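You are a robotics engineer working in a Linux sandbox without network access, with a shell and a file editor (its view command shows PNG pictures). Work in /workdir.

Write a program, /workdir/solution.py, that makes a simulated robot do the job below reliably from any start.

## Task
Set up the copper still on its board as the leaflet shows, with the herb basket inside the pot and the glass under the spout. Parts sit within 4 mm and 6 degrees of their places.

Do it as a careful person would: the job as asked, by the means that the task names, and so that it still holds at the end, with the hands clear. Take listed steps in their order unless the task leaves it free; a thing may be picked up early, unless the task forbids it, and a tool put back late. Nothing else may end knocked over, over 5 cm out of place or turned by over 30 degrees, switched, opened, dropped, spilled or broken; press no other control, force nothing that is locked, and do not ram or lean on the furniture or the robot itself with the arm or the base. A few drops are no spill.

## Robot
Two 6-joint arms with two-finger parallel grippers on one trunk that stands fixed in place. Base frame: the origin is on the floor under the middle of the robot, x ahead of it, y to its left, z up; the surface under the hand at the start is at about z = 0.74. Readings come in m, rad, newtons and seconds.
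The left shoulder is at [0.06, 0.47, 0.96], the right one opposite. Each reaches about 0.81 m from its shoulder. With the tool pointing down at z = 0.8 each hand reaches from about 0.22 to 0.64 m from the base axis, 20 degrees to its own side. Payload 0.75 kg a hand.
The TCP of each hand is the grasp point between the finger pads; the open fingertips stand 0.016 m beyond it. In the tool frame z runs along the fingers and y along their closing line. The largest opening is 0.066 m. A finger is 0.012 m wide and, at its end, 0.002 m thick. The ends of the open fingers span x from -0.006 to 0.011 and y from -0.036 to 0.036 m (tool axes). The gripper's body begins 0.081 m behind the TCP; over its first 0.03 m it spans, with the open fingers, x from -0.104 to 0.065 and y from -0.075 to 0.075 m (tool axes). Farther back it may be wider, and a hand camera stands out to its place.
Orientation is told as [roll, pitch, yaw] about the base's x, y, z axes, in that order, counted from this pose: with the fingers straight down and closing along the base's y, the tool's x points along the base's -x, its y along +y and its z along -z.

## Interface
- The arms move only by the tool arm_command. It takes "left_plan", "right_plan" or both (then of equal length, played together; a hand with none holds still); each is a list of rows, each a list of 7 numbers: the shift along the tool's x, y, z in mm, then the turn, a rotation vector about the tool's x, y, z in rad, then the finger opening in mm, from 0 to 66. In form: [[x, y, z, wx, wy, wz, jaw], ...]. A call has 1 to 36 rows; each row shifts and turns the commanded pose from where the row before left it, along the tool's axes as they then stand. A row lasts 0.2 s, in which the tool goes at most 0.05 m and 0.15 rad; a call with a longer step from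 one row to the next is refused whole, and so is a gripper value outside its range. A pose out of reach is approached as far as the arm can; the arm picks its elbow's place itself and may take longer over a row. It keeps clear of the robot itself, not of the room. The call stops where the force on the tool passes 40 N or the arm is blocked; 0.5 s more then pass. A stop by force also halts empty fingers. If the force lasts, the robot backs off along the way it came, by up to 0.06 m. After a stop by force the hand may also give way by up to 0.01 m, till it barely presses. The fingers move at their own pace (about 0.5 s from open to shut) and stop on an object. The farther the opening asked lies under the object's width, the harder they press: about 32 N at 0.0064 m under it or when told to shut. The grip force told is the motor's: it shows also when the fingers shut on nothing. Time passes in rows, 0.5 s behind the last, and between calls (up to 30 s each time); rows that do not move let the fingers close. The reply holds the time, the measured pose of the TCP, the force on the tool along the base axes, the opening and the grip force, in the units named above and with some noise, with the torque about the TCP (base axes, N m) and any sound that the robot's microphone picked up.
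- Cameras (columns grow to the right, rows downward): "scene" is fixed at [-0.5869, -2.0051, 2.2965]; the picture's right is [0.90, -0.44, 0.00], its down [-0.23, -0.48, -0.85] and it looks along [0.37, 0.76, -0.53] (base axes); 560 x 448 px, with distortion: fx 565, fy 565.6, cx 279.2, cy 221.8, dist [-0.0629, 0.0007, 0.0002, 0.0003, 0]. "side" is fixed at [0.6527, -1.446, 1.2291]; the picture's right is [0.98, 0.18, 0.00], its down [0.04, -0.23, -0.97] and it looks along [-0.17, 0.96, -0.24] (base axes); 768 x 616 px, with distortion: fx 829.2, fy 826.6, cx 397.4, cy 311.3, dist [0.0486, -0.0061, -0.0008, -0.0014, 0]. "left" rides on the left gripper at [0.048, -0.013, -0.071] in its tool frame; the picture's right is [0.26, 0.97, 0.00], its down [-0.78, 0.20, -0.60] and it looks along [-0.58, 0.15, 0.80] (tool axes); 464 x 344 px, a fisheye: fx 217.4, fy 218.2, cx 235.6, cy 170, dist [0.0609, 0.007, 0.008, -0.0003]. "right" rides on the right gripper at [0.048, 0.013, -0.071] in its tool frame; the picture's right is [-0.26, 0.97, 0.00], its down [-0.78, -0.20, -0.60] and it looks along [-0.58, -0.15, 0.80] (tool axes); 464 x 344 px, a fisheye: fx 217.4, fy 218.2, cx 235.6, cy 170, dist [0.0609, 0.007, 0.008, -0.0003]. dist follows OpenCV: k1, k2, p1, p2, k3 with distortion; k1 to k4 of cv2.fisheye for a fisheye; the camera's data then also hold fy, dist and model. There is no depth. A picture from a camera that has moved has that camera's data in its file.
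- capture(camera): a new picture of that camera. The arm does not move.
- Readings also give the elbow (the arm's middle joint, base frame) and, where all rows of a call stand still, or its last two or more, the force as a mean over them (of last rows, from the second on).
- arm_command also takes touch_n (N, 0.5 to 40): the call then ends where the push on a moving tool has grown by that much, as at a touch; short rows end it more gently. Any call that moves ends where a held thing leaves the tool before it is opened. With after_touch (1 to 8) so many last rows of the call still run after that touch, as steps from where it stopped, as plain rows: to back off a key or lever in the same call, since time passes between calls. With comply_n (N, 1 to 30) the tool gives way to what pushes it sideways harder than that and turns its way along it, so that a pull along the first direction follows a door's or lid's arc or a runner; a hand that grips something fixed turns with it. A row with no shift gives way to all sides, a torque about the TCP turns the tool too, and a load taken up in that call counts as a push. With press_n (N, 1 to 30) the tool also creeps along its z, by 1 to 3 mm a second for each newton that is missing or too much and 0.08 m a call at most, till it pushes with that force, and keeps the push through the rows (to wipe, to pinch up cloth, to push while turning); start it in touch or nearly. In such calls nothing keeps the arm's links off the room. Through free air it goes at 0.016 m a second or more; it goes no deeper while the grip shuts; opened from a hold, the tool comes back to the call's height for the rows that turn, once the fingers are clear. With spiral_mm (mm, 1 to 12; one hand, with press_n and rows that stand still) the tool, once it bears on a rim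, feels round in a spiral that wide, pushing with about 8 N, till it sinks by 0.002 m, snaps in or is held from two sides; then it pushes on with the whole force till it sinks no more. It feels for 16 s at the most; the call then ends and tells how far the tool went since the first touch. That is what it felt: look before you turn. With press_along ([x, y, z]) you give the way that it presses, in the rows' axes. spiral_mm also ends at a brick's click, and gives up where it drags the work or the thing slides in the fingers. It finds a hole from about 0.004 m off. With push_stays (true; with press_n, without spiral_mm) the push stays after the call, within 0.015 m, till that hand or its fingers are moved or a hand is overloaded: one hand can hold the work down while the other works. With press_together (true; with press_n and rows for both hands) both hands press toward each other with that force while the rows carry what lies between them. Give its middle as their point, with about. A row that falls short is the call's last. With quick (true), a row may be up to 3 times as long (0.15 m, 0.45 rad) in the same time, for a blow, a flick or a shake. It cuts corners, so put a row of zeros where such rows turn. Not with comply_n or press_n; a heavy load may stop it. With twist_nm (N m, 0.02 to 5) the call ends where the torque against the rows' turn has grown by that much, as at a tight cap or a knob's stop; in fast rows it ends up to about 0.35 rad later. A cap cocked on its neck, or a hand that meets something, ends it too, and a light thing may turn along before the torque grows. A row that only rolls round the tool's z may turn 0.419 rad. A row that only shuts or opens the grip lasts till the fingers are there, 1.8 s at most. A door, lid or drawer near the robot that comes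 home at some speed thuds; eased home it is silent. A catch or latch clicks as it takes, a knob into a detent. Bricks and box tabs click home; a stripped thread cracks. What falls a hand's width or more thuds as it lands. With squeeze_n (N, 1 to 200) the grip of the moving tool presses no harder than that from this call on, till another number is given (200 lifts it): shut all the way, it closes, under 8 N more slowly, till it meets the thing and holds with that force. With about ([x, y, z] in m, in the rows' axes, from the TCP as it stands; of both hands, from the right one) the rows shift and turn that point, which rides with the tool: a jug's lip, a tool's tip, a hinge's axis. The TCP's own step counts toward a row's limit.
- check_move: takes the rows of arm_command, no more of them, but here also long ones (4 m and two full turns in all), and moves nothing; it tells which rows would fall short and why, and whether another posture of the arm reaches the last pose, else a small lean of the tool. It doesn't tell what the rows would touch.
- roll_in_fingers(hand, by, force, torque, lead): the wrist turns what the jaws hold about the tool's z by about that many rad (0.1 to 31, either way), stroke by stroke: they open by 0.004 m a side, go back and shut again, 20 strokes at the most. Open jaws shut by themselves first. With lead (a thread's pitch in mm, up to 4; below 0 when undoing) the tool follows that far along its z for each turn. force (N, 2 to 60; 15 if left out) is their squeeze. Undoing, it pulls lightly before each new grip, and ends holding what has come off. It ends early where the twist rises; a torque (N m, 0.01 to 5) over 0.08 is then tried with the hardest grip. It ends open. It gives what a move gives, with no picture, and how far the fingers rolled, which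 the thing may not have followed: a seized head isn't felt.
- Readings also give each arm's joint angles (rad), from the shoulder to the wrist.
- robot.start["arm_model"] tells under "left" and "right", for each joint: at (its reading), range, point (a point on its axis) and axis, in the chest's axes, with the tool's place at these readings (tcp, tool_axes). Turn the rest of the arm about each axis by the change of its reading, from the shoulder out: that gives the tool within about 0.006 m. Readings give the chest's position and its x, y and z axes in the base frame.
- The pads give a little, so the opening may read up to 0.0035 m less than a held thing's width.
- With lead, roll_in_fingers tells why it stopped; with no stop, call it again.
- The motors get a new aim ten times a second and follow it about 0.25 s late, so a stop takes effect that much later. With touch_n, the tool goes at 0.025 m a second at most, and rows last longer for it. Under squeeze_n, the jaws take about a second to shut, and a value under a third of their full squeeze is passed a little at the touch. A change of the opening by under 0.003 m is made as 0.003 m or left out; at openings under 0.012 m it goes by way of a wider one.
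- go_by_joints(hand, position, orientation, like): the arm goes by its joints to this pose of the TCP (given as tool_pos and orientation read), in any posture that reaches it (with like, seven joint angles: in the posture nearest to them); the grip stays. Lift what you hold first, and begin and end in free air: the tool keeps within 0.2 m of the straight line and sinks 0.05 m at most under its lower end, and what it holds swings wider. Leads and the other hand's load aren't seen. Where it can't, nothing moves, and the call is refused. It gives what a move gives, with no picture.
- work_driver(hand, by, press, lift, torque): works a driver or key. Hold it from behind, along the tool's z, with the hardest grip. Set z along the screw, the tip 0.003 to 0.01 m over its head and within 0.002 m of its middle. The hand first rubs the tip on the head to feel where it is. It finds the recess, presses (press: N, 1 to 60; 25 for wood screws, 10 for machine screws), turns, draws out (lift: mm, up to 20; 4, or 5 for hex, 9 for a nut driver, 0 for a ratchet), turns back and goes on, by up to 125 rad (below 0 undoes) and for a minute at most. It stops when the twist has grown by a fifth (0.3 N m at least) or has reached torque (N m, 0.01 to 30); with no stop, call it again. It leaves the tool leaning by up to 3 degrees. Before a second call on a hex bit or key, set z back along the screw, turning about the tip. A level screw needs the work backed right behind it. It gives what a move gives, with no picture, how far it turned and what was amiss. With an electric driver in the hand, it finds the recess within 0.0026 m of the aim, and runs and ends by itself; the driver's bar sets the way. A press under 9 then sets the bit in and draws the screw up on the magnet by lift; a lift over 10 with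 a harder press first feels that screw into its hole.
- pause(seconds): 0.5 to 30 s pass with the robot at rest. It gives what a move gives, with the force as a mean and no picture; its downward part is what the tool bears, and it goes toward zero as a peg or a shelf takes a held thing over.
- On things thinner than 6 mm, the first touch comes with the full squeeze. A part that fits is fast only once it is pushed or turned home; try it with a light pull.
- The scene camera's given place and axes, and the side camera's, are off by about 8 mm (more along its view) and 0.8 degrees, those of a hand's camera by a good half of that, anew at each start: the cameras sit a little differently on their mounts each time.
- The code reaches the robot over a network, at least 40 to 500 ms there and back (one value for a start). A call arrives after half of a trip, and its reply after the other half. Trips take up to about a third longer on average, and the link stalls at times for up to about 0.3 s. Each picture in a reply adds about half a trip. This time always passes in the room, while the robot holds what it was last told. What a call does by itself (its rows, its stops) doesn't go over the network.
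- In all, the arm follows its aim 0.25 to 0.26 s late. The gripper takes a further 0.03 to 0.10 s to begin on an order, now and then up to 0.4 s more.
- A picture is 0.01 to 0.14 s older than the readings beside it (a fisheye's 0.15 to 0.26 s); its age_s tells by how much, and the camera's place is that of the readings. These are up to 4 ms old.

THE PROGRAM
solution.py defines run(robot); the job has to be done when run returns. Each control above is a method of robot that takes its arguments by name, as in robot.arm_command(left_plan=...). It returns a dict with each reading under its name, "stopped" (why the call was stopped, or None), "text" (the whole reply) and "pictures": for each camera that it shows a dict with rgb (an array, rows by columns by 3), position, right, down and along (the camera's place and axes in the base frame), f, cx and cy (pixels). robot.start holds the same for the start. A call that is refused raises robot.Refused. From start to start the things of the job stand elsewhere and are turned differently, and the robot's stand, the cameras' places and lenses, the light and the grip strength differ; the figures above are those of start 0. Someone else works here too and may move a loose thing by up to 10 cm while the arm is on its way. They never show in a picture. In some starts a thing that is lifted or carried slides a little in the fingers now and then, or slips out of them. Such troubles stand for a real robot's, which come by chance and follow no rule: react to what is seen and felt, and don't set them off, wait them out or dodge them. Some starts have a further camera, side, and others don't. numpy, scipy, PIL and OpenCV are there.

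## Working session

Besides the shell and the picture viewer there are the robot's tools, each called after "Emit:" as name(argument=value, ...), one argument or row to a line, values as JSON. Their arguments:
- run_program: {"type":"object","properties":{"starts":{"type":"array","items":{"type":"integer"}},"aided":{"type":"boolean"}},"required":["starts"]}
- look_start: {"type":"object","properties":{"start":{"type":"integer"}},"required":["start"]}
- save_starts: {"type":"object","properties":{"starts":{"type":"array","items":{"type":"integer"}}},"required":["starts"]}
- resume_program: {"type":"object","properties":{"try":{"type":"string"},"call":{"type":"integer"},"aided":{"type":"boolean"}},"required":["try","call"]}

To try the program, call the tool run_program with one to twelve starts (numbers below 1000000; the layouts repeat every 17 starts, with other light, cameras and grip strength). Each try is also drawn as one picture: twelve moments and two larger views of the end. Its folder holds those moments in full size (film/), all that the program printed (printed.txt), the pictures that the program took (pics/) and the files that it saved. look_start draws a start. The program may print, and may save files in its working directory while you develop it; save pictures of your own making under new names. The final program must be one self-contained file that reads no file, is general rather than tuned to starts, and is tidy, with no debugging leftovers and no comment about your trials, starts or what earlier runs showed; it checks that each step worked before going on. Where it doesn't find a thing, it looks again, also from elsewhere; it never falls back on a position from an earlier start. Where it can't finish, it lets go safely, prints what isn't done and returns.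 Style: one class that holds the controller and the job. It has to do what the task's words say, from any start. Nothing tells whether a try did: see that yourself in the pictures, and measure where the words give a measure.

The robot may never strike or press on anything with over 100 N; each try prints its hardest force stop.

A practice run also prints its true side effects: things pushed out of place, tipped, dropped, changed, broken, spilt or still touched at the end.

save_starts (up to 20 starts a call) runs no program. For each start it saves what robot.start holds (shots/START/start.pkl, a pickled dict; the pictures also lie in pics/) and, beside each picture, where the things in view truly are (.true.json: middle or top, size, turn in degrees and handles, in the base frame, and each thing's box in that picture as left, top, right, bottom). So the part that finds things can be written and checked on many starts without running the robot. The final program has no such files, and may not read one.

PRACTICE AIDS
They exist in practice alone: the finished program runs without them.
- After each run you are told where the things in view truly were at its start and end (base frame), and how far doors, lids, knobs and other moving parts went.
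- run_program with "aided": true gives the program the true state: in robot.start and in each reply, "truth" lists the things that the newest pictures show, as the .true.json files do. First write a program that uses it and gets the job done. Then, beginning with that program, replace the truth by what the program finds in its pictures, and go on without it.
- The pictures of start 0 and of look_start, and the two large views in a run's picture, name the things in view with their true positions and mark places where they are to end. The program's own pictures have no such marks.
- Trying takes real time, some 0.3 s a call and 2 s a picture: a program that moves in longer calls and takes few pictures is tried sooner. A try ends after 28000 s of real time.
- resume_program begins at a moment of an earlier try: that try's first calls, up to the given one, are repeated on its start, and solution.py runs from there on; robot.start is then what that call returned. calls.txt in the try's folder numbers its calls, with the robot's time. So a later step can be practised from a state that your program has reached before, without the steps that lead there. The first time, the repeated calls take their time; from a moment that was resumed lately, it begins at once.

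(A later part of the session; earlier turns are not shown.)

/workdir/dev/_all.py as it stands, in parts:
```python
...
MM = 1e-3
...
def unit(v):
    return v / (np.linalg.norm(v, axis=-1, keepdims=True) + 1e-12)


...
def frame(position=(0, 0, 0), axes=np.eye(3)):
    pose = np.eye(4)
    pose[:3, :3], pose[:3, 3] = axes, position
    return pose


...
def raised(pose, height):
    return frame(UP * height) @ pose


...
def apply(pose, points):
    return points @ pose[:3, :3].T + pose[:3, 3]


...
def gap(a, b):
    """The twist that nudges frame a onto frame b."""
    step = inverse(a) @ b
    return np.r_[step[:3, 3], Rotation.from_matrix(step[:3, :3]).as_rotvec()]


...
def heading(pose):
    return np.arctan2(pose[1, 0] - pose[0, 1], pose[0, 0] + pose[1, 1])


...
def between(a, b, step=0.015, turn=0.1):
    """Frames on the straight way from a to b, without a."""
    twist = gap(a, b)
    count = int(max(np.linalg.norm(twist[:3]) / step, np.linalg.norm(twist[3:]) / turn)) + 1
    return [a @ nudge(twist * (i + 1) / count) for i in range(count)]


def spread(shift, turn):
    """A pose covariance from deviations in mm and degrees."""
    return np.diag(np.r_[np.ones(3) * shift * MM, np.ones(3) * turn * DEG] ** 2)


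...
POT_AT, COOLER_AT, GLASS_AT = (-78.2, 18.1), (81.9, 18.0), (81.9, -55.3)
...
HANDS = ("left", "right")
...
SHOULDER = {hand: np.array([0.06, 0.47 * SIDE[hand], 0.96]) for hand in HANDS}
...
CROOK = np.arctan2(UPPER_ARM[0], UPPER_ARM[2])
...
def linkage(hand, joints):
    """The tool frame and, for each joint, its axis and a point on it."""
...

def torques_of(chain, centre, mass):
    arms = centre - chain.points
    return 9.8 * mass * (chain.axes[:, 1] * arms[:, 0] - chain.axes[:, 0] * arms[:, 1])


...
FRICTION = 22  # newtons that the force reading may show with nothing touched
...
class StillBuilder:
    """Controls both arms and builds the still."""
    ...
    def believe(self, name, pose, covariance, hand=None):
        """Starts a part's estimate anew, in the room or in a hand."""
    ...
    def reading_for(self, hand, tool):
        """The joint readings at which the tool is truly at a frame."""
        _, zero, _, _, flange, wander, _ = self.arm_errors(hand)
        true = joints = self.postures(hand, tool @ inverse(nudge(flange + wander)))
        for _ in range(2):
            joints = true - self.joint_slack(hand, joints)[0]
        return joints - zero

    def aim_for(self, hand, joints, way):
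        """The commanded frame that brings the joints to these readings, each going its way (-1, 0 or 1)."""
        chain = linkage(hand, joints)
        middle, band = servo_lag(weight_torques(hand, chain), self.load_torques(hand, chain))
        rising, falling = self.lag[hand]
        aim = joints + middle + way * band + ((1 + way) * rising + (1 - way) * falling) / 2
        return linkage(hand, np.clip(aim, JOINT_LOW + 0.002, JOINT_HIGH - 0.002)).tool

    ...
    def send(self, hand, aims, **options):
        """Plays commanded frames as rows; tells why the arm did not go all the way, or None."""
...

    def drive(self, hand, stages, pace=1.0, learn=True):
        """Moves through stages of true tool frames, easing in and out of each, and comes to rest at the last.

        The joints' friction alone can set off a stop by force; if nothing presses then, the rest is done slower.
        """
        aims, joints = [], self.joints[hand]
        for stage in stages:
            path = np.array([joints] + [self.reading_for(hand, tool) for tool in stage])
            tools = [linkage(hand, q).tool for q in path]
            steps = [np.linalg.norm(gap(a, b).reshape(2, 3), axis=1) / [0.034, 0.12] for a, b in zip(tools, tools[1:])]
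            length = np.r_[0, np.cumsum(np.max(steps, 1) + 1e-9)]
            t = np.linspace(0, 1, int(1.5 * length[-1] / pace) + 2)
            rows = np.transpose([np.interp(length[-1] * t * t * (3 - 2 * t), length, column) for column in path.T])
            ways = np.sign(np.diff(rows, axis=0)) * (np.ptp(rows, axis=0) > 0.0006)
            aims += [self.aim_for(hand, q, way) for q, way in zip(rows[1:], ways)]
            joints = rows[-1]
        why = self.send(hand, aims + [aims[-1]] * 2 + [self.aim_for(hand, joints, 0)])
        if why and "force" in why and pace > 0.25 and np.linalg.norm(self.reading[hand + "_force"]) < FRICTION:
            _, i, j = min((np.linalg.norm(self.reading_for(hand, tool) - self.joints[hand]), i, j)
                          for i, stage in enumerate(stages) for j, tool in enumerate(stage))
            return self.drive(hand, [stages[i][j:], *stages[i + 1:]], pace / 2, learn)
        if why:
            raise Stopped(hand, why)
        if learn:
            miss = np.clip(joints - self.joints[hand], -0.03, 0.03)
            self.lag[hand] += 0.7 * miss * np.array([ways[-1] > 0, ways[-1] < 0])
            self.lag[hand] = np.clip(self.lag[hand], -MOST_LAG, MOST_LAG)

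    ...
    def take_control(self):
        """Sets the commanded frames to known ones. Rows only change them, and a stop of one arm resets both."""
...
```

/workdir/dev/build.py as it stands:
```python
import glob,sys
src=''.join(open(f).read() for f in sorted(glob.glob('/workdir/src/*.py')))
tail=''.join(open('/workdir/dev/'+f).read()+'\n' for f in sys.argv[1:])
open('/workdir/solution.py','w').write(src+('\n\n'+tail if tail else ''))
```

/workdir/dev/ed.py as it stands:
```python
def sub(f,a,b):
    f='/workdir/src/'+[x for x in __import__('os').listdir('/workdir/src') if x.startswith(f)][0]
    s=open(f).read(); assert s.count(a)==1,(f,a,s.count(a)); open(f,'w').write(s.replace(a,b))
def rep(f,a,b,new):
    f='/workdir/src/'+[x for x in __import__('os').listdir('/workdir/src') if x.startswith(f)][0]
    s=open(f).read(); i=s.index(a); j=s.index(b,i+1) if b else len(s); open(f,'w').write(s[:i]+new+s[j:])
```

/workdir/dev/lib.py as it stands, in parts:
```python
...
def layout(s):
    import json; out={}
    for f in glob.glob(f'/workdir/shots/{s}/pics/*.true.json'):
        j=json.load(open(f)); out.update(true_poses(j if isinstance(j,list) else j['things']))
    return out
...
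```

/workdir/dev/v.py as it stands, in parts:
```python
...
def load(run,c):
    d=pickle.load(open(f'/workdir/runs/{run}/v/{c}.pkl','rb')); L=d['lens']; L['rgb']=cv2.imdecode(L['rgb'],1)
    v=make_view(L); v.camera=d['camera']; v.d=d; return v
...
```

```bash
cd /workdir; cat src/5_grasps*; cat src/2_parts*; ls runs | tail -60
```

```text
# ---------------------------------------------------------------- grasps and viewpoints

PAD = np.array([3, 0, 9]) * MM  # where in the tool frame a part is gripped
BACK_OFF = 0.05
HOVER = 0.018
LEAST_RELEASE = 0.005  # the least by which the fingers open to let go
GRAZE = -0.0025  # the shapes are generous, so this much overlap will do as a last resort
STOPOVER_COST = 2.0
TABLE_EDGE = 0.22
AZIMUTHS = np.arange(0, 360, 7.5) * DEG
FINE_TURNS = np.arange(0, 360, 3.75) * DEG
TILTS = np.arange(-15, 91, 7.5) * DEG
RESCUE = 1.5  # the cost of a grasp that is meant for a part that has fallen over


def grasp_at(point, axes):
    return frame(np.array(point) * MM, axes) @ frame(-PAD)


def upright_grasps(height, width, cost=0.0, round_part=True, azimuths=AZIMUTHS, tilts=TILTS):
    """Grasps on an upright cylinder. Those of one kind are the same grasp if the part is turned."""
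    return [(grasp_at((0, 0, height), aimed(azimuth, tilt)), width, (height, tilt, round_part or azimuth), cost)
            for azimuth in azimuths for tilt in tilts]


def rescue_grasps(height, width):
    """Grasps on a cylinder from its side and from its foot."""
    return upright_grasps(height, width, RESCUE, azimuths=AZIMUTHS[::2], tilts=np.arange(60, 181, 15) * DEG)


def ring_grasps(radius, height, width, tilts=TILTS):
    """Grasps across the wall of a ring that stands on three legs."""
    return [(grasp_at((radius * np.cos(angle), radius * np.sin(angle), height), aimed(angle + side * np.pi / 2, tilt)),
             width, (tilt, side, i % (len(AZIMUTHS) // 3)), min(0.5 * tilt ** 2, RESCUE))
            for i, angle in enumerate(AZIMUTHS) for side in (1, -1) for tilt in tilts]


def rim_grasps(radius, height, width):
    """Grasps on the upper and lower face of a ring, from outside."""
    on_edge = [rotation([0, 0, side * np.pi / 2]) for side in (1, -1)]
    return [(grasp_at((radius * np.cos(angle), radius * np.sin(angle), height),
                      aimed(angle + np.pi + slant * DEG, np.pi / 2) @ roll), width, (slant, k, i % 8, "rim"), RESCUE)
            for i, angle in enumerate(AZIMUTHS[::2]) for slant in (-35, 0, 35) for k, roll in enumerate(on_edge)]


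def bar_grasps(point, slope, width, cost):
    """Grasps on a bar that runs along x and rises by `slope` degrees."""
    bar, grasps = np.array([np.cos(slope * DEG), 0, np.sin(slope * DEG)]), []
    for azimuth in AZIMUTHS[::2]:
        for tilt in TILTS[TILTS > 0]:
            along = aimed(azimuth, tilt)[:, 2]
            for side in (1, -1):
                closing = side * unit(np.cross(along, bar))
                if abs(along @ bar) < 0.93:
                    grasps.append((grasp_at(point, np.c_[np.cross(closing, along), closing, along]), width,
                                   (tilt, azimuth, side, point[0]), cost + 0.4 * (along @ bar) ** 2))
    return grasps


def tippings(radius, angle):
    """A round foot tipped over its edge, in eight directions."""
    edge = frame([radius * MM, 0, 0])
    tipped = edge @ frame(axes=rotation([0, angle * DEG, 0])) @ inverse(edge)
    return [spin(way) @ tipped @ spin(-way) for way in np.arange(8) * np.pi / 4]


def part(name, grasps, mass, centre, support, seat, entry, leads=((0, 0, 0),), play=8, tips=(), release=-1):
    """A part goes `entry` deep into its seat, its `leads` first, and is let go `release` above it.

    Each finger stands `play` off before it shuts. Where there is no room for the hand, the part may be let go in one
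    of the poses `tips`, from which it rights itself.
    """
    frames, widths, kinds, costs = zip(*grasps)
    index = {kind: i for i, kind in enumerate(dict.fromkeys(kinds))}
    widths = np.array(widths) * MM
    return SimpleNamespace(
        name=name, frames=np.array(frames), width=widths, opening=np.minimum(widths + 2 * play * MM, OPEN),
        kind=np.array([index[kind] for kind in kinds]), cost=np.array(costs, float), checked=False, mass=mass,
        centre=np.array(centre) * MM, support=support, seat=np.array(seat) * MM, entry=entry * MM,
        leads=np.array(leads) * MM, tips=[np.eye(4), *tips], release=release * MM)


PARTS = {entry.name: entry for entry in [  # in the order of the leaflet
    part("burner", upright_grasps(20, 47.8) + upright_grasps(24, 47.8, 0.5) + rescue_grasps(10, 47.8),
         0.08, (0, 0, 15), "board", (*POT_AT, 18), 6, play=6),
    part("trivet", ring_grasps(46, 60.5, 8) + ring_grasps(46, 57, 8, np.radians([120, 150, 180]))
         + rim_grasps(46, 60.2, 11.6),
         0.12, (0, 0, 52), "board", (*POT_AT, 18), 8, [(*leg, 0) for leg in LEGS]),
    part("pot", upright_grasps(93, 53) + rescue_grasps(95, 53), 0.25, (0, 0, 42), "trivet", (0, 0, 58), 8),
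    part("basket", upright_grasps(57, 14) + rescue_grasps(17, 46.4), 0.03, (0, 0, 25), "pot", (0, 0, 66), 38),
    part("head", upright_grasps(92, 21) + rescue_grasps(94, 21), 0.12, (0, 0, 42), "pot", (0, 0, 92), 13.5),
    part("glass", upright_grasps(44, 41.2) + upright_grasps(51, 42, 0.3, azimuths=FINE_TURNS) + rescue_grasps(12, 37.6),
         0.04, (0, 0, 24), "board", (*GLASS_AT, 18), 6, play=6, tips=tippings(18, 8) + tippings(18, 13)),
    part("cooler", upright_grasps(90, 17.8, round_part=False),
         0.25, (0, -2, 35), "board", (*COOLER_AT, 100), 16, [(0, 20, 0), (0, -20, 0)]),
    part("pipe", bar_grasps((52, 0, 116.8), -7, 13.2, 0) + bar_grasps((28, 0, 116), 10, 13.9, 0.7)
         + bar_grasps((85, 0, 107.1), -22, 12.3, 0.7) + bar_grasps((125, 0, 84.8), -38, 11.2, 3 * RESCUE)
         + upright_grasps(84, 29.4, 2 * RESCUE, False, np.radians([60, 75, 90, 105, 120, 240, 255, 270, 285, 300]),
                          np.arange(15, 136, 15) * DEG),
         0.07, (55, 0, 92), "head", (0, 0, 12), 17, [(0, 0, 74.5), (PIPE_SPAN, 0, 0)]),
    part("thermometer", upright_grasps(36.5, 34) + rescue_grasps(12, 4.4),
         0.02, (0, 0, 35), "pipe", (0, 0, 116), 20, play=6, release=3.5),  # pressed down, it would lean in its socket
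]}
# The board is taken by the cooler's stand: round its column, or across its rim.
BOARD_GRASPS = [(frame(np.r_[COOLER_AT, 0] * MM) @ grasp, (width + 14) * MM, cost) for grasp, width, _, cost in
                upright_grasps(58, 42.6, tilts=TILTS[-4:]) + ring_grasps(42.4, 111, 2)]
# What has to come off before a part can be moved.
COVERS = {"burner": ["trivet"], "trivet": ["pot"], "pot": ["head", "basket"], "basket": ["head"], "head": ["pipe"],
          "cooler": ["pipe"], "pipe": ["thermometer"]}


def backed(tool, distance=BACK_OFF):
    return tool @ frame(-UP * distance)


def same_turns(name):
    """The turns about its upright that leave a part as it is."""
    return [spin(angle) for angle in (np.arange(0, 6.28, PERIOD[name]) if name in PERIOD else FINE_TURNS)]


def best_of_kind(name, costs):
    """For each grasp, the least cost among those of its kind."""
    kinds = PARTS[name].kind
    least = np.full(kinds.max() + 1, np.inf)
    np.minimum.at(least, kinds, costs)
    return least[kinds]


def graspable(name):
    """A part's grasps, with those ruled out in which the hand would meet the part itself."""
    grasps, cloud = PARTS[name], SHAPES[name].cloud
    if not grasps.checked:
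        for i, tool in enumerate(grasps.frames):
            way_in = [hand_room(backed(tool, back), grasps.opening[i], cloud) for back in (0, 0.012, 0.025)]
            if hand_room(tool, grasps.width[i] + 4 * MM, cloud) < 0 or min(way_in) < 2 * MM:
                grasps.cost[i] = np.inf
        grasps.checked = True
    return grasps


def free_air(points, fence=0.70):
    """The least distance of points from the table, the robot's platform and the leaflet's stand."""
    x, y, z = points.T
    leaflet = np.maximum(0.87 * (fence + 0.55 * (z - TABLE) - x), np.abs(y) - 0.42)
    return min(z.min() - TABLE, np.maximum(x - 0.22, z - 0.91).min(), leaflet.min(), 0.84 - x.max())


def free_spots(name, scene):
    """Points on the table with room for a part."""
    radius = np.abs([SHAPES[name].low[:2], SHAPES[name].high[:2]]).max() * (0.75 if name == "pipe" else 1)
    spots = np.mgrid[0.3:0.67:0.02, -0.44:0.45:0.02, TABLE:1:1].reshape(3, -1).T
    clear = cKDTree(scene[:, :2]).query(spots[:, :2])[0] - radius
    return spots[(clear > 0.015) & (spots[:, 0] - radius > TABLE_EDGE + 0.01)]


def fall_cost(name, pose):
    """What it is worth to keep a part low and away from the table's edge, in case it slips."""
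    x, _, z = apply(pose, middle_of(name))
    return 4 * max(z - 0.88, 0) + 7 * max(TABLE_EDGE + 0.22 - x, 0)


def arm_cloud(hand, tool, width, step=3):
    """Points on the surface of a whole arm."""
    chain = linkage(hand, joints_for(hand, tool))
    links = np.r_[np.linspace(SHOULDER[hand], chain.elbow, 12), np.linspace(chain.elbow, chain.wrist, 16)]
    around = unit(np.delete(np.indices((3, 3, 3)).reshape(3, -1).T - 1.0, 13, 0)) * LINK_RADIUS
    return np.concatenate([(links[:, None] + around).reshape(-1, 3)]
                          + [apply(pose, model.cloud[::step]) for model, pose in hand_pieces(tool, width)])


def room(hand, tool, width, scene, load=None):
    """The least distance of a hand, its forearm and its load (a shape and its pose in the hand) from all else."""
    least = min(hand_room(tool, width, scene), free_air(apply(tool, finger_corners(width)), 0.8),
                free_air(apply(tool, PALM_CORNERS)))
    high = scene[scene[:, 2] > 0.9]
    if len(high):
        chain = linkage(hand, joints_for(hand, tool))
        along = chain.wrist - chain.elbow
        nearest = chain.elbow + np.outer(np.clip((high - chain.elbow) @ along / FOREARM ** 2, 0, 1.05), along)
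        least = min(least, np.linalg.norm(high - nearest, axis=1).min() - LINK_RADIUS)
    if load:
        model, pose = load[0], tool @ load[1]
        local = apply(inverse(pose), scene)
        local = local[((local > model.low - 0.03) & (local < model.high + 0.03)).all(1)]
        least = min(least, distance_to(model, local).min(initial=0.03), free_air(apply(pose, model.cloud[::4]), 0.8))
    return least


def viewpoints(mount, target, distances):
    """Tool frames from which the camera has a target over the fingers, and the ways in which it then looks."""
    axes = np.array([aimed(azimuth, tilt) for azimuth in AZIMUTHS[::2] for tilt in TILTS[2::2]])
    rays = [mount[:3, :3] @ unit(np.array([side, up, 1])) for side, up in ((-0.5, -0.62), (0, -0.4), (0.5, -0.62))]
    axes, ways = np.tile(axes, (len(rays), 1, 1)), np.concatenate([axes @ ray for ray in rays])
    tools = np.tile(np.eye(4), (len(distances), len(axes), 1, 1))
    tools[..., :3, :3] = axes
    tools[..., :3, 3] = target - np.multiply.outer(distances, ways) - axes @ mount[:3, 3]
    return tools.reshape(-1, 4, 4), np.tile(ways, (len(distances), 1)), np.repeat(distances, len(axes))


# ---------------------------------------------------------------- the parts
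# Each part's frame lies in the middle of its foot, z up.

POT_AT, COOLER_AT, GLASS_AT = (-78.2, 18.1), (81.9, 18.0), (81.9, -55.3)
LEGS = [(46 * np.cos(a), 46 * np.sin(a)) for a in np.radians([90, 210, 330])]
PIPE_SPAN = 160

SHAPES = {
    "board": shape(
        slab(300, 180, 18, 3),
        ring(25.5, 27.8, 18, 23.8, at=POT_AT),
        *[ring(4.4, 7.7, 18, 25.8, at=np.add(POT_AT, leg)) for leg in LEGS],
        ring(19.4, 21.8, 18, 23.8, at=GLASS_AT),
        turned([(0, 18), (33.7, 18), (33.7, 25.9), (16.6, 36.1), (16.5, 40), (21.3, 57.7), (14.8, 81.5), (23, 82.5),
                (44.3, 90.9), (44.3, 100), (0, 100)], at=COOLER_AT),
        ring(41.4, 43.3, 100, 116, at=COOLER_AT, arc=(-79, 259))),
    "burner": shape(turned([(0, 0), (23.4, 0), (24.1, 1.2), *curve([(24.1, 20.7), (20.1, 26), (15, 28.8), (7, 29.3)]),
                            (7, 35.3), (2.9, 35.3), (2.9, 42), (0, 42)])),
    "trivet": shape(ring(42.3, 49.9, 54.4, 66), *[rod(3.3, 0, 54.4, at=leg) for leg in LEGS]),
    "pot": shape(turned([(0, 0), *curve([(40.9, 0), (53.7, 10), (59.3, 24), (60.4, 38), (57.2, 52), (48, 66),
                                         (35.6, 76.2), (26.4, 80.4)]), (26.4, 104), (24.6, 104)],
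                        hidden=[(24.6, 55), (0, 55)])),
    "basket": shape(turned([(0, 0), (23.2, 0), (23.2, 38.2), (27.2, 38.2), (27.2, 39.4), (20.5, 39.4)],
                           hidden=[(20.5, 2), (0, 2)]),
                    turned([(2.2, 34), (2.2, 46), (4.1, 46), (7, 48.3), (7, 61.7), (4.9, 64), (0, 64)],
                           hidden=[(0, 2), (2.2, 2)])),
    "head": shape(turned([(28, 0), (30.1, 0), *curve([(30.1, 16), (38.6, 25), (40.2, 38), (37.1, 51), (25.5, 63),
                                                      (16.2, 73), (10.7, 79.5)]), (10.7, 102), (7.7, 102)],
                         hidden=[(7.7, 70), (0, 70), (0, 45), (28, 40)])),
    "glass": shape(turned([(0, 0), (18, 0), (21.8, 55)], hidden=[(20, 55), (16.5, 7), (0, 7)])),
    "cooler": shape(turned([(0, 0), (39.8, 0), (39.8, 69.5), (41.3, 72.2), (36.7, 72.2)], hidden=[(37, 55), (0, 55)]),
                    turned([(9, 75), (9, 97), (7, 97)], hidden=[(7, 55), (9, 55)]),
                    tube(curve([(0, -39, 9.9), (0, -50, 9.9), (0, -60, 9.7), (0, -67, 8.6), (0, -72.9, 4.9)], 4),
                         3.5, 3.5)),
    "pipe": shape(turned([(11.8, 74.5), (14.7, 74.5), (14.7, 92.8), (8.6, 103.2), (6.5, 116), (6, 116.2), (6, 136),
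                          (3.5, 136)], hidden=[(3.5, 106), (0, 106), (0, 90), (11.8, 90)]),
                  tube(curve([(4, 0, 108), (25, 0, 115.4), (50, 0, 117), (75, 0, 110.8), (100, 0, 100.4),
                              (125, 0, 84.8), (149.7, 0, 60), (160, 0, 36), (PIPE_SPAN, 0, 18)], 10), 7.3, 4.7),
                  turned([(0, 0), (4.8, 0), (4.8, 18)], hidden=[(4, 22), (0, 22)], at=(PIPE_SPAN, 0))),
    "thermometer": shape(turned([(0, 29.7), (15.2, 29.7), (17, 32.2), (17, 40.6), (16, 42), (0, 42)]),
                         turned([(0, 0), (1.2, 0), (2.2, 3.5), (2.2, 29.7), (0, 29.7)])),
    "holder": shape(turned([(0, 0), (20, 0), (20, 4.5), (8.8, 4.5), (8.8, 27), (0, 27)])),
    "rest": shape(slab(220, 60, 12, 3), rod(10.6, 12, 102, at=(-80, 0)), ring(6.3, 13, 12, 24.2, at=(80, 0))),
}

COLOUR_OF = {"board": "dark wood", "rest": "pale wood", "pot": "copper", "cooler": "copper", "head": "copper",
             "pipe": "copper", "trivet": "iron", "basket": "brass", "burner": "brass", "glass": "green",
             "holder": "pale wood", "thermometer": "white"}
# After what turn about its upright a part looks the same again; the others are round.
PERIOD = {"board": 2 * np.pi, "rest": 2 * np.pi, "pipe": 2 * np.pi, "cooler": 2 * np.pi, "trivet": 2 * np.pi / 3}
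LONG = ("board", "rest", "pipe")
PIPE_ON_REST = 12 * MM
DIAL = UP * 36 * MM
ABOUT_DIAL = carried(frame(-DIAL))
SPOUT_BACK = np.array([(0, -48, 15), (0, -58, 15), (0, -68, 13.5)]) * MM


def turns_of(name, step):
    period = PERIOD.get(name, 2 * np.pi)
    return np.arange(0, period - 1e-6, step)


def middle_of(name):
    return (SHAPES[name].low + SHAPES[name].high) / 2


def laid(name, turn):
    """The pose of a part that is turned by a rotation vector and lies on the table, its middle over the origin."""
    pose = frame(axes=rotation(turn)) @ frame(-middle_of(name))
    return raised(pose, TABLE - apply(pose, SHAPES[name].cloud)[:, 2].min())


def stances(name, fallen):
    """The ways in which a part stands on the table, or else may lie there after a fall."""
    if not fallen:
        foot = frame(UP * (TABLE + PIPE_ON_REST * (name == "pipe")))
        return [foot @ spin(angle) for angle in turns_of(name, 6 * DEG)[:None if name in LONG else 1]]
    if name == "pipe":
        return [spin(angle) @ laid(name, [side * np.pi / 2, 0, 0])
                for side in (1, -1) for angle in turns_of(name, 0.17)]
    return [laid(name, [np.pi, 0, 0])] + [spin(angle) @ laid(name, [tilt * DEG, 0, 0])
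                                          for tilt in (-40, -65, -90, -115, -140) for angle in np.arange(0, 6.28, 0.35)]


# A thermometer that has toppled may hide its white dial: it lies on the dial, on the rim, or on rim and tip.
TOPPLED = {"thermometer": [np.array([spin(angle) @ laid("thermometer", [tilt * DEG, 0, 0]) for angle in angles])
                           for tilt, angles in ((180, [0]), (90, np.arange(0, 6.28, 0.35)),
                                                (64, np.arange(0, 6.28, 0.35)))]}
033_start151
033_start160
033_start161
034_start200
034_start201
034_start202
034_start203
034_start204
034_start205
034_start206
034_start207
035_start208
035_start209
035_start210
035_start211
035_start212
035_start213
035_start214
035_start215
036_start204
036_start207
036_start208
036_start209
036_start211
036_start212
036_start213
036_start214
037_start216
037_start217
037_start218
037_start219
037_start220
037_start221
037_start222
037_start223
038_start151
038_start209
038_start211
038_start212
038_start217
038_start218
038_start221
038_start222
039_start217
040_start211
041_start2
041_start22
041_start5
041_start9
042_start224
042_start225
042_start226
042_start227
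042_start228
042_start229
042_start230
042_start231
043_start226
044_start226
045_start226
```

```bash
cd /workdir/dev; export OMP_NUM_THREADS=1 OPENBLAS_NUM_THREADS=1; cat > g1.py <<'E'
from q2 import *
import collections
# per layout: seat distances, min read bend per load
D=collections.defaultdict(list)
for f in sorted(glob.glob('/workdir/runs/0[234]*/st/drives.pkl')):
    run=f.split('/')[3]
    if run[:3] in('039','040','043','044','045'): continue
    s=int(run.split('start')[1]); dr=pickle.load(open(f,'rb'))
    m={}
    for d in dr:
        if d['load']: m[d['load']]=min(m.get(d['load'],9),d['want'][2]-CROOK)
    st=sum('q1' not in d and min(d['want'][2],d['q0'][2])-CROOK<.65 for d in dr)
    D[s%17].append((run,m,st))
for l in range(17):
    L=layout(l); seats=apply(L['board'],np.c_[[POT_AT,COOLER_AT,GLASS_AT],np.zeros(3)]*MM)
    d=np.array([np.linalg.norm((seats-SHOULDER[h])[:,:2],axis=1) for h in HANDS]).min(0)
    print(l,d.round(3),'board',L['board'][:2,3].round(3),round(np.degrees(heading(L['board']))))
    for run,m,st in D[l]: print('     ',run,st,' '.join(f'{n[:4]} {b:.2f}' for n,b in m.items() if b<.68))
E
python g1.py
```

```text
0 [0.67 0.53 0.56] board [ 0.47 -0.02] -165
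      024_start51 0 
      026_start68 0 
      027_start102 0 
      031_start119 0 
      032_start136 0 
      036_start204 0 
      038_start221 0 ther 0.67
1 [0.51 0.66 0.64] board [ 0.46 -0.06] 29
      024_start52 0 
      030_start103 0 
      032_start137 0 
      038_start222 0 
2 [0.63 0.71 0.66] board [0.59 0.08] -94
      024_start53 0 
      027_start104 0 
      031_start121 0 
      041_start2 0 
3 [0.58 0.45 0.5 ] board [ 0.49 -0.18] 177
      022_start20 0 
      024_start54 0 
      027_start105 0 
      031_start122 0 pipe 0.51
      032_start139 0 
      033_start139 0 
      036_start207 0 
4 [0.67 0.59 0.55] board [ 0.51 -0.01] 164
      022_start38 0 burn 0.54
      025_start55 0 
      026_start72 0 burn 0.66
      030_start106 0 burn 0.68 pipe 0.54
      036_start208 6 triv 0.56 pipe 0.44
5 [0.72 0.6  0.55] board [0.55 0.04] 176
      022_start22 0 burn 0.67 triv 0.58
      025_start56 11 triv 0.00
      026_start107 5 triv 0.38 ther 0.68
      026_start56 0 triv 0.60
      026_start73 0 burn 0.62
      026_start90 2 triv 0.53
      027_start124 5 triv 0.49
      030_start124 1 triv 0.57
      036_start209 0 triv 0.52
      038_start209 0 triv 0.54
      041_start22 0 
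      041_start5 0 
6 [0.61 0.52 0.46] board [ 0.49 -0.12] -86
      025_start57 0 
      027_start108 0 
      032_start142 0 
7 [0.56 0.69 0.73] board [0.55 0.07] 2
      024_start58 0 
      025_start75 0 
      030_start109 0 
      031_start126 0 pipe 0.68
      032_start143 0 
      033_start160 0 
      036_start211 0 
      038_start211 0 burn 0.48
8 [0.64 0.54 0.51] board [ 0.44 -0.01] 177
      025_start59 1 pipe 0.63
      027_start110 0 glas 0.66 pipe 0.60
      032_start144 0 
      033_start161 0 glas 0.68 pipe 0.58
      036_start212 0 pipe 0.60
      038_start212 0 pipe 0.59
9 [0.71 0.59 0.56] board [ 0.56 -0.05] -113
      022_start26 0 ther 0.66
      025_start60 0 
      026_start77 0 
      027_start111 0 ther 0.65
      036_start213 0 ther 0.65
      041_start9 0 
10 [0.54 0.55 0.61] board [ 0.45 -0.01] 85
      025_start61 0 pipe 0.67
      026_start78 0 pipe 0.64
      027_start112 0 pipe 0.65
      032_start146 0 pipe 0.65
      036_start214 0 pipe 0.61
11 [0.5  0.61 0.56] board [ 0.43 -0.08] 2
      022_start28 0 glas 0.64
      025_start62 0 
      027_start113 0 glas 0.65
      031_start130 0 
12 [0.62 0.54 0.48] board [ 0.47 -0.06] -90
      030_start114 0 
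      031_start131 0 
13 [0.57 0.54 0.48] board [ 0.44 -0.03] -89
      022_start30 0 
      030_start115 0 
      031_start132 0 
      033_start115 0 
      038_start217 0 
14 [0.59 0.48 0.42] board [ 0.46 -0.13] -93
      024_start48 0 
      030_start116 0 
      038_start218 0 
15 [0.59 0.53 0.47] board [ 0.44 -0.04] -92
      022_start32 0 
      024_start49 0 
      030_start117 0 
      032_start151 0 
      033_start151 0 
      038_start151 0 
16 [0.62 0.55 0.5 ] board [ 0.48 -0.04] -92
      022_start33 0 
      024_start50 0 
      031_start135 0 
      033_start135 0 
```

```bash
cd /workdir; cat runs/042_start226/printed.txt | cut -c1-160 | head -40; grep -v " look " runs/043_start226/log.txt | cut -c1-200 | head -70; ls runs/042_start226
```

```text
Trouble with the trivet: the left arm was stopped: stopped in row 6 (left hand): the held thing left the tool; the commanded pose is now the measured one
Trouble with the trivet: the left arm was stopped: stopped in row 3 (left hand): the force on the tool passed its limit at 40 N (the readings are from after the
Trouble with the trivet: the left arm was stopped: stopped in row 3 (left hand): the force on the tool passed its limit at 40 N (the readings are from after the
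Trouble with the trivet: the left arm was stopped: stopped in row 3 (left hand): the force on the tool passed its limit at 40 N (the readings are from after the
Trouble with the trivet: the left arm was stopped: stopped in row 6 (left hand): the force on the tool passed its limit at 40 N (the readings are from after the
Trouble with the trivet: the left arm was stopped: stopped in row 4 (left hand): the force on the tool passed its limit at 40 N (the readings are from after the
Trouble with the trivet: the right arm was stopped: stopped in row 3 (right hand): the force on the tool passed its limit at 40 N (the readings are from after t
Trouble with the trivet: the right arm was stopped: stopped in row 3 (right hand): the force on the tool passed its limit at 40 N (the readings are from after t
Trouble with the trivet: the right arm was stopped: stopped in row 2 (right hand): the force on the tool passed its limit at 40 N (the readings are from after t
Trouble with the trivet: the right arm was stopped: stopped in row 3 (right hand): the force on the tool passed its limit at 40 N (the readings are from after t
Trouble with the trivet: the right arm does not reach far enough with the trivet
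Trouble with the trivet: the right arm was stopped: stopped in row 3 (right hand): the force on the tool passed its limit at 40 N (the readings are from after t
Trouble with the trivet: the right arm was stopped: stopped in row 3 (right hand): the force on the tool passed its limit at 40 N (the readings are from after t
Trouble with the trivet: the right arm was stopped: stopped in row 5 (right hand): the force on the tool passed its limit at 40 N (the readings are from after t
Trouble with the trivet: the right arm was stopped: stopped in row 3 (right hand): the force on the tool passed its limit at 40 N (the readings are from after t
Trouble with the trivet: the right arm was stopped: stopped in row 3 (right hand): the force on the tool passed its limit at 40 N (the readings are from after t
Trouble with the trivet: the right arm was stopped: stopped in row 3 (right hand): the force on the tool passed its limit at 40 N (the readings are from after t
Trouble with the trivet: the right arm was stopped: stopped in row 3 (right hand): the force on the tool passed its limit at 40 N (the readings are from after t
Giving up: the trivet cannot be brought to its place
Not in place: trivet, pot, basket, head, glass, cooler, pipe, thermometer
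2 t2 SURVEY
2 t2 TOUR
3 t6    drive l 1 err (2.2 -1.4 3.0) 0.6deg F(4.5 -2.8 2.9)
4 t11    drive r 1 err (1.8 -0.2 1.4) 0.2deg F(2.4 -1.4 -2.3)
5 t16    drive l 1 err (0.7 1.0 0.3) 0.5deg F(-1.8 0.1 -2.5)
7 t20    drive l 1 err (-1.8 0.0 2.5) 0.2deg F(0.1 -0.6 -1.9)
9 t24    drive l 1 err (0.1 0.1 -1.1) 0.2deg F(-4.3 7.9 -5.0)
11 t28    drive l 1 err (1.5 0.6 -0.3) 0.3deg F(-0.4 2.6 -1.9)
13 t33    drive l 1 err (0.6 -0.4 0.8) 0.1deg F(5.3 -3.7 2.1)
15 t37    drive l 1 err (-1.1 -0.8 -2.0) 0.2deg F(-1.5 -0.1 -2.0)
17 t42    drive l 1 err (0.7 -1.0 2.7) 0.3deg F(0.6 0.1 -0.2)
19 t46    drive l 1 err (1.1 -0.4 1.0) 0.3deg F(5.8 -0.6 -0.1)
21 t53    drive l 1 err (-0.3 1.4 1.3) 0.2deg F(-18.5 1.4 -6.6)
23 t57    drive l 1 err (0.9 -0.1 0.4) 0.2deg F(9.4 -0.6 3.3)
25 t63    drive l 1 err (0.8 -0.2 -0.9) 0.5deg F(4.2 0.1 3.1)
26 t68    drive r 1 err (1.9 1.4 2.6) 0.4deg F(3.4 2.6 -0.4)
28 t72    drive r 1 err (1.2 0.2 -1.3) 0.0deg F(3.1 3.2 -2.1)
30 t75    drive r 1 err (-0.3 -1.4 0.7) 0.3deg F(2.2 5.2 0.3)
32 t79    drive r 1 err (-0.9 -0.6 2.7) 0.5deg F(-2.8 -1.8 -3.2)
34 t85    drive r 1 err (0.2 -1.2 -0.1) 0.2deg F(3.8 2.9 0.8)
36 t89    drive r 1 err (1.3 1.8 -0.5) 0.4deg F(3.7 0.8 -0.6)
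38 t94    drive r 1 err (0.4 -0.8 0.6) 0.5deg F(-2.7 -1.9 -2.7)
40 t98    drive r 1 err (0.5 1.2 -1.7) 0.2deg F(13.0 2.3 1.8)
42 t105    drive r 1 err (-1.1 0.7 1.7) 0.4deg F(-10.6 -1.4 -5.4)
44 t109    drive r 1 err (2.8 -0.1 0.4) 0.7deg F(7.1 1.4 1.4)
46 t115    drive r 1 err (0.2 0.3 0.2) 0.2deg F(4.9 2.3 4.7)
46 t115 ===== burner wall 136
46 t115 PICK left burner tilt 60 at (0.0 0.0 24.0) from (33.3 14.8 74.0) q (0.4 0.8 1.9 1.4 1.1 -2.6)
47 t152    drive l 1 err (-0.6 2.4 -0.5) 0.4deg F(-6.4 2.0 -0.3)
49 t155    drive l 1 err (-2.4 0.6 -0.4) 0.7deg F(-6.2 3.3 -1.0)
51 t157    drive l 1 err (-0.6 0.1 -1.0) 0.2deg F(7.0 -2.9 -5.7)
53 t160    drive l 1 err (0.8 -1.4 -0.1) 0.3deg F(3.3 -2.1 -2.5)
54 t162    drive l 1 err (0.4 0.4 0.0) 0.4deg F(-3.0 0.8 -0.8)
56 t164    drive l 1 err (0.1 0.7 -0.1) 0.2deg F(-5.3 2.7 -0.4)
57 t166   jaw l 0 -> 46.4 F 33.0
58 t168    drive l 1 err (2.5 -0.2 0.9) 0.6deg F(5.1 -3.7 -4.3)
59 t168 INSERT left burner
61 t180    drive l 3 err (-0.2 -0.3 0.6) 0.7deg F(-7.9 4.6 -1.1)
63 t188    drive r 1 err (0.8 -1.1 -1.3) 0.2deg F(6.9 2.6 -4.0)
64 t188    MOVED board (-56.0 68.0 0.0) yaw -1.0 tilt 0
64 t188   watch az 56 dip 16 d 0.17
65 t191    drive l 1 err (0.5 -0.4 3.4) 0.4deg F(6.9 -5.2 -4.9)
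66 t192    drive l 1 err (0.1 -0.1 -0.6) 0.3deg F(-1.0 0.0 -1.5)
67 t192   FAIL in insert Failure('the board seems to have moved')
67 t192   FAIL in advance Failure('the board seems to have moved')
67 t192 RECOVER
68 t195   jaw l 0 -> 46.4 F 32.8
69 t196   jaw r 66 -> 65.9 F 0.1
70 t200    drive r 1 err (-0.1 0.8 -1.6) 0.3deg F(12.0 5.9 0.3)
71 t205    drive r 1 err (0.7 -2.1 1.8) 0.5deg F(6.9 -0.3 7.6)
72 t210    drive l 2 err (1.4 0.5 2.0) 0.2deg F(1.3 -1.3 -2.9)
73 t218    drive l 1 err (-0.5 -0.8 -0.5) 0.1deg F(2.9 -1.9 -0.4)
74 t219   jaw r 66 -> 65.9 F 0.1
74 t219 LOSE board
74 t219 FIND_AGAIN board
75 t224    drive r 1 err (-0.6 -1.0 -1.6) 0.3deg F(-2.8 -3.9 -3.2)
76 t224   watch az 39 dip 46 d 0.36
77 t229    drive r 1 err (0.1 0.8 -0.2) 0.3deg F(-0.1 0.2 -2.1)
78 t229   watch az 84 dip 46 d 0.36
79 t236    drive r 2 err (0.5 0.0 0.4) 0.4deg F(-1.2 -13.5 -4.0)
80 t236   watch az -5 dip 31 d 0.41
81 t248    drive r 1 err (0.5 -1.2 -1.1) 0.3deg F(4.1 0.9 4.6)
81 t248 INSERT left burner
82 t256    drive l 1 err (-1.1 0.5 -2.9) 0.3deg F(-6.0 3.4 -2.9)
85 t264    drive r 1 err (-1.4 0.9 -0.5) 0.2deg F(2.1 0.3 -2.5)
86 t264   watch az 71 dip 16 d 0.21
87 t267    drive l 1 err (0.2 0.3 0.1) 0.2deg F(8.0 -4.2 -6.1)
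89 t275    drive r 2 err (0.2 1.4 6.6) 0.6deg F(3.9 8.2 -0.1)
90 t275   watch az 25 dip 32 d 0.26
91 t277    drive l 1 err (2.3 -1.5 1.7) 0.6deg F(6.9 -5.4 -3.8)
calls.txt
film
film.png
pics
printed.txt
solution.py
```

```bash
cd /workdir; cat dev/tail_probe.py; cat dev/ed.py; cat runs/045_start226/printed.txt | head -40; sed -n 200,215p runs/042_start226/calls.txt | cut -c1-200; grep -n "CROOK" src/*
```

```text
np.set_printoptions(precision=3,suppress=True,linewidth=200)
def run(robot):
    pics={h:robot.capture(camera=h)['pictures'][h] for h in HANDS}
    start=dict(robot.start); start['pictures']=pics
    R=SimpleNamespace(start=start,arm_command=robot.arm_command,go_by_joints=robot.go_by_joints,capture=robot.capture,Refused=robot.Refused)
    B=StillBuilder(R); h='left'; B.jaw[h]=0
    B.believe('trivet',frame([0,0,.03]),spread(1,1),h)
    B.take_control()
    def report(tag,why=None):
        F=np.array(B.reading[h+'_force']); w=linkage(h,B.joints[h]).wrist-SHOULDER[h]
        print(tag,'q',B.joints[h][1:3],'Fr %.0f |F| %.0f'%(F@unit(w),np.linalg.norm(F)),why and why[:22])
    report('start')
    def go(d1,d2):
        q=B.joints[h].copy(); d=np.array([0,d1,d2,0,-d1-d2,0]); way=np.sign(d)
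        aims=[B.aim_for(h,q+d*t,way) for t in np.linspace(0,1,6)]
        why=B.send(h,aims); report(f'{d1:+.3f} {d2:+.3f}',why)
        B.send(h,[B.aim_for(h,B.joints[h],0)]*3); report('   rest      ')
    go(-.05,0)
    for d in ((-.02,0),(0,.02),(0,-.02),(.02,0),(-.01,-.01),(.01,.01),(-.01,.02),(.01,-.02),(-.02,.04),(.02,-.04)): go(*d)
def sub(f,a,b):
    f='/workdir/src/'+[x for x in __import__('os').listdir('/workdir/src') if x.startswith(f)][0]
    s=open(f).read(); assert s.count(a)==1,(f,a,s.count(a)); open(f,'w').write(s.replace(a,b))
def rep(f,a,b,new):
    f='/workdir/src/'+[x for x in __import__('os').listdir('/workdir/src') if x.startswith(f)][0]
    s=open(f).read(); i=s.index(a); j=s.index(b,i+1) if b else len(s); open(f,'w').write(s[:i]+new+s[j:])
start q [1.124 0.546] Fr -25 |F| 25 None
-0.050 +0.000 q [1.08  0.531] Fr 36 |F| 37 None
   rest       q [1.079 0.532] Fr 1 |F| 3 None
-0.020 +0.000 q [1.078 0.501] Fr -5 |F| 11 None
   rest       q [1.07  0.528] Fr 20 |F| 20 None
+0.000 +0.020 q [1.066 0.544] Fr 12 |F| 13 None
   rest       q [1.069 0.539] Fr -0 |F| 3 None
+0.000 -0.020 q [1.075 0.499] Fr -23 |F| 23 None
   rest       q [1.074 0.498] Fr 12 |F| 12 None
+0.020 +0.000 q [1.098 0.491] Fr -20 |F| 21 None
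   rest       q [1.093 0.512] Fr 11 |F| 12 None
-0.010 -0.010 q [1.082 0.518] Fr -12 |F| 12 stopped in row 3 (left
   rest       q [1.082 0.519] Fr -10 |F| 11 None
+0.010 +0.010 q [1.085 0.546] Fr -3 |F| 4 None
   rest       q [1.088 0.539] Fr -14 |F| 14 None
-0.010 +0.020 q [1.083 0.535] Fr -29 |F| 29 stopped in row 6 (left
   rest       q [1.085 0.531] Fr 8 |F| 9 None
+0.010 -0.020 q [1.101 0.501] Fr -39 |F| 39 None
   rest       q [1.101 0.497] Fr -14 |F| 14 None
-0.020 +0.040 q [1.106 0.469] Fr -25 |F| 25 stopped in row 6 (left
   rest       q [1.107 0.459] Fr -24 |F| 24 None
+0.020 -0.040 q [1.137 0.403] Fr -17 |F| 17 None
   rest       q [1.132 0.416] Fr 11 |F| 12 None
200 464.1 s go_by_joints
201 465.5 s arm_command
202 467.0 s arm_command
203 469.8 s arm_command
204 475.0 s arm_command
205 477.9 s arm_command
206 479.1 s go_by_joints
207 480.2 s go_by_joints
208 481.7 s arm_command
209 483.1 s arm_command
210 485.9 s arm_command
211 487.0 s go_by_joints
212 488.1 s go_by_joints
213 489.6 s arm_command
214 491.1 s arm_command
215 494.1 s arm_command
src/3_arm.py:12:CROOK = np.arctan2(UPPER_ARM[0], UPPER_ARM[2])
src/3_arm.py:52:        waist, pitch - CROOK, bend + CROOK, np.arctan2(rest[..., 1, 2], rest[..., 0, 2]),
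src/3_arm.py:58:    bend, wrist = joints[..., 2] - CROOK, joints[..., 4]
src/3_arm.py:81:    elbow = np.linalg.norm(UPPER_ARM) * np.sin(joints[..., 1] + CROOK)
src/6c_move.py:91:        return np.clip(0.9 / max(self.joints[hand][2] - CROOK, 0.1), 1, 1.6) ** 2
```

View /workdir/runs/041_start22/film.png

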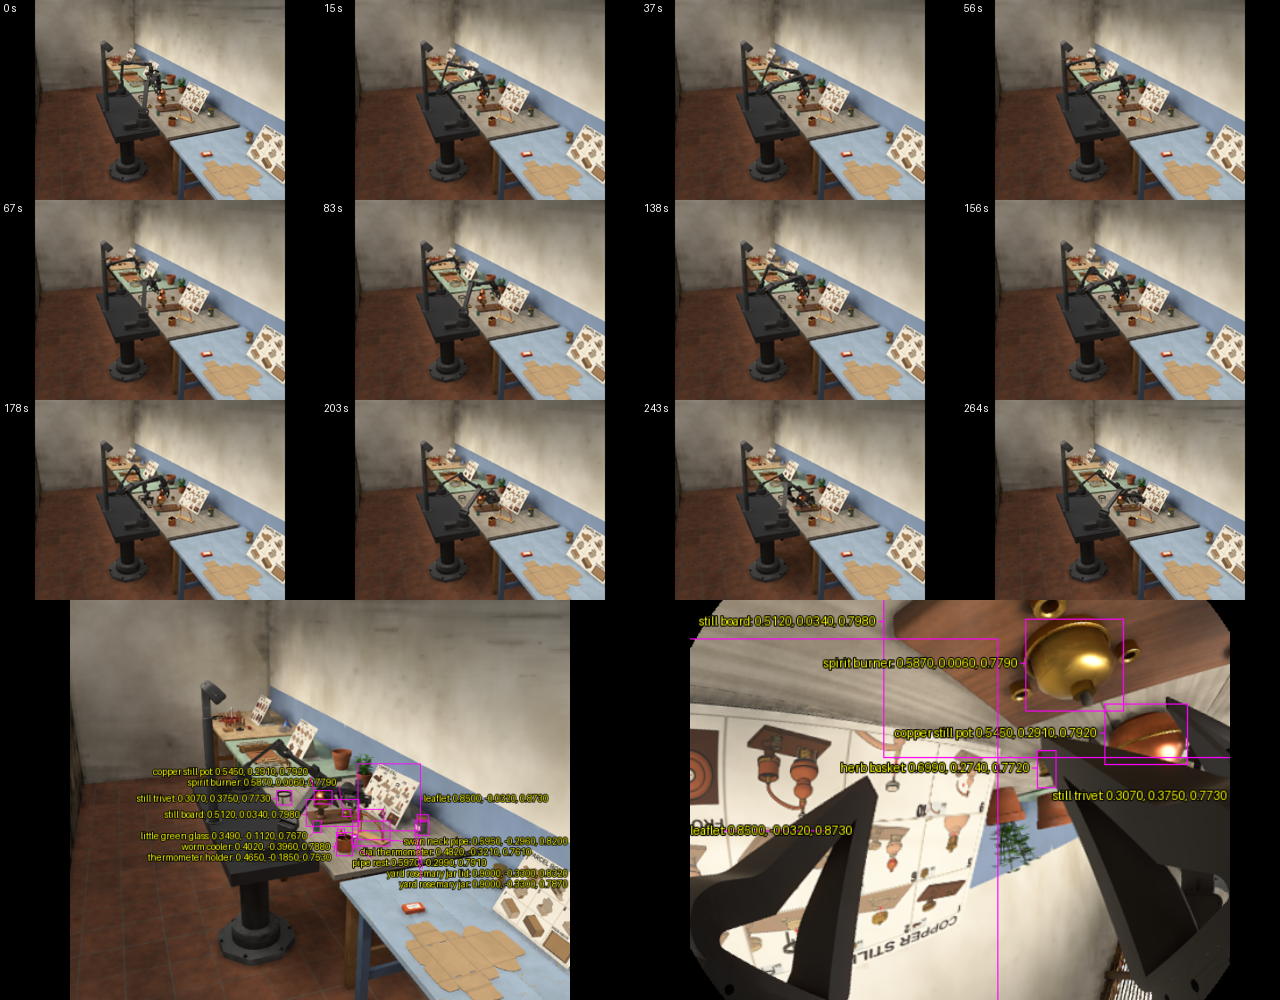

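```bash
cd /workdir/dev; cat > e36.py <<'E'
from ed import *
sub('3_','''def torques_of(chain''','''def is_stretched(joints):
    """Whether the elbow is so straight that the joints' friction reads as a large force along the arm."""
    return joints[..., 2] - CROOK < 0.62


def stairs(rows):
    """Joint rows in which the shoulder and the elbow of a stretched arm take turns, the rising one first."""
    steps = [rows[:1]]
    for a, b in zip(rows, rows[1:]):
        landing = np.r_[b[0], np.minimum(a, b)[1:3], b[3:]]
        steps += [np.linspace(a, landing, 4)[1:], np.linspace(landing, b, 4)[1:]] if is_stretched(a) else [[b]]
    return np.concatenate(steps)


def torques_of(chain''')
rep('6c','    def drive(','        if why:\n            raise Stopped','''    def is_free_of_load(self, hand):
        """Whether the joints' friction is enough to explain the force that is read."""
        force, joints = np.array(self.reading[hand + "_force"]), self.joints[hand]
        along = unit(linkage(hand, joints).wrist - SHOULDER[hand]) * is_stretched(joints)
        return np.linalg.norm(force - (force @ along) * along) < FRICTION

    def drive(self, hand, stages, pace=1.0, learn=True, tries=0):
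        """Moves through stages of true tool frames, easing in and out of each, and comes to rest at the last.

        The joints' friction alone can set off a stop by force; if nothing presses then, the rest is done more gently.
        """
        aims, joints = [], self.joints[hand]
        for stage in stages:
            path = np.array([joints] + [self.reading_for(hand, tool) for tool in stage])
            tools = [linkage(hand, q).tool for q in path]
            steps = [np.linalg.norm(gap(a, b).reshape(2, 3), axis=1) / [0.034, 0.12] for a, b in zip(tools, tools[1:])]
            bending = np.abs(np.diff(path[:, 2])) / 0.08 * (is_stretched(path[:-1]) | is_stretched(path[1:]))
            length = np.r_[0, np.cumsum(np.maximum(np.max(steps, 1), bending) + 1e-9)]
            t = np.linspace(0, 1, int(1.5 * length[-1] / pace) + 2)
            rows = np.transpose([np.interp(length[-1] * t * t * (3 - 2 * t), length, column) for column in path.T])
            rows = stairs(rows) if tries else rows
            ways = np.sign(np.diff(rows, axis=0)) * (np.ptp(rows, axis=0) > 0.0006)
            aims += [self.aim_for(hand, q, way) for q, way in zip(rows[1:], ways)]
            joints = rows[-1]
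        why = self.send(hand, aims + [aims[-1]] * 2 + [self.aim_for(hand, joints, 0)])
        if why and "force" in why and tries < 2 + 2 * is_stretched(self.joints[hand]) and self.is_free_of_load(hand):
            _, i, j = min((np.linalg.norm(self.reading_for(hand, tool) - self.joints[hand]), i, j)
                          for i, stage in enumerate(stages) for j, tool in enumerate(stage))
            return self.drive(hand, [stages[i][j:], *stages[i + 1:]], min(pace, 0.4), learn, tries + 1)
''')
E
python e36.py; cat > tail_probe.py <<'E'
np.set_printoptions(precision=3,suppress=True,linewidth=200)
def run(robot):
    pics={h:robot.capture(camera=h)['pictures'][h] for h in HANDS}
    start=dict(robot.start); start['pictures']=pics
    def cmd(**k):
        r=robot.arm_command(**k)
        if r['stopped']: print('      stop',r['stopped'][:24],'of',len(k['left_plan']),np.array(r['left_force']).round(0),np.array(r['left_joint angles'])[[1,3]])
        return r
    R=SimpleNamespace(start=start,arm_command=cmd,go_by_joints=robot.go_by_joints,capture=robot.capture,Refused=robot.Refused)
    B=StillBuilder(R); h='left'; B.jaw[h]=0
    B.believe('trivet',frame([0,0,.03]),spread(1,1),h)
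    B.take_control()
    T0=raised(B.tool(h),.02); inward=unit((SHOULDER[h]-T0[:3,3])*[1,1,0])
    def go(tag,T,tries):
        t=B.reading['t']
        try: B.drive(h,[between(B.tool(h),T,.008,.05)],.4,True,tries); r='ok'
        except Failure as e: r='FAIL'
        print(tag,tries,r,'bend %.2f'%(B.joints[h][2]-CROOK),'err',((B.tool(h)-T)[:3,3]*1e3).round(1),'t %.0f'%(B.reading['t']-t),np.array(B.reading['left_joint angles'])[[1,3]],B.joints[h][1:3])
    go('up',T0,1)
    for tries in (1,0,1,0):
        go('in ',frame(inward*.04)@T0,tries); go('out',T0,tries); go('up ',raised(T0,.01),tries); go('dn ',T0,tries)
E
cd ..; python dev/build.py tail_probe.py
```

```text
(no output)
```

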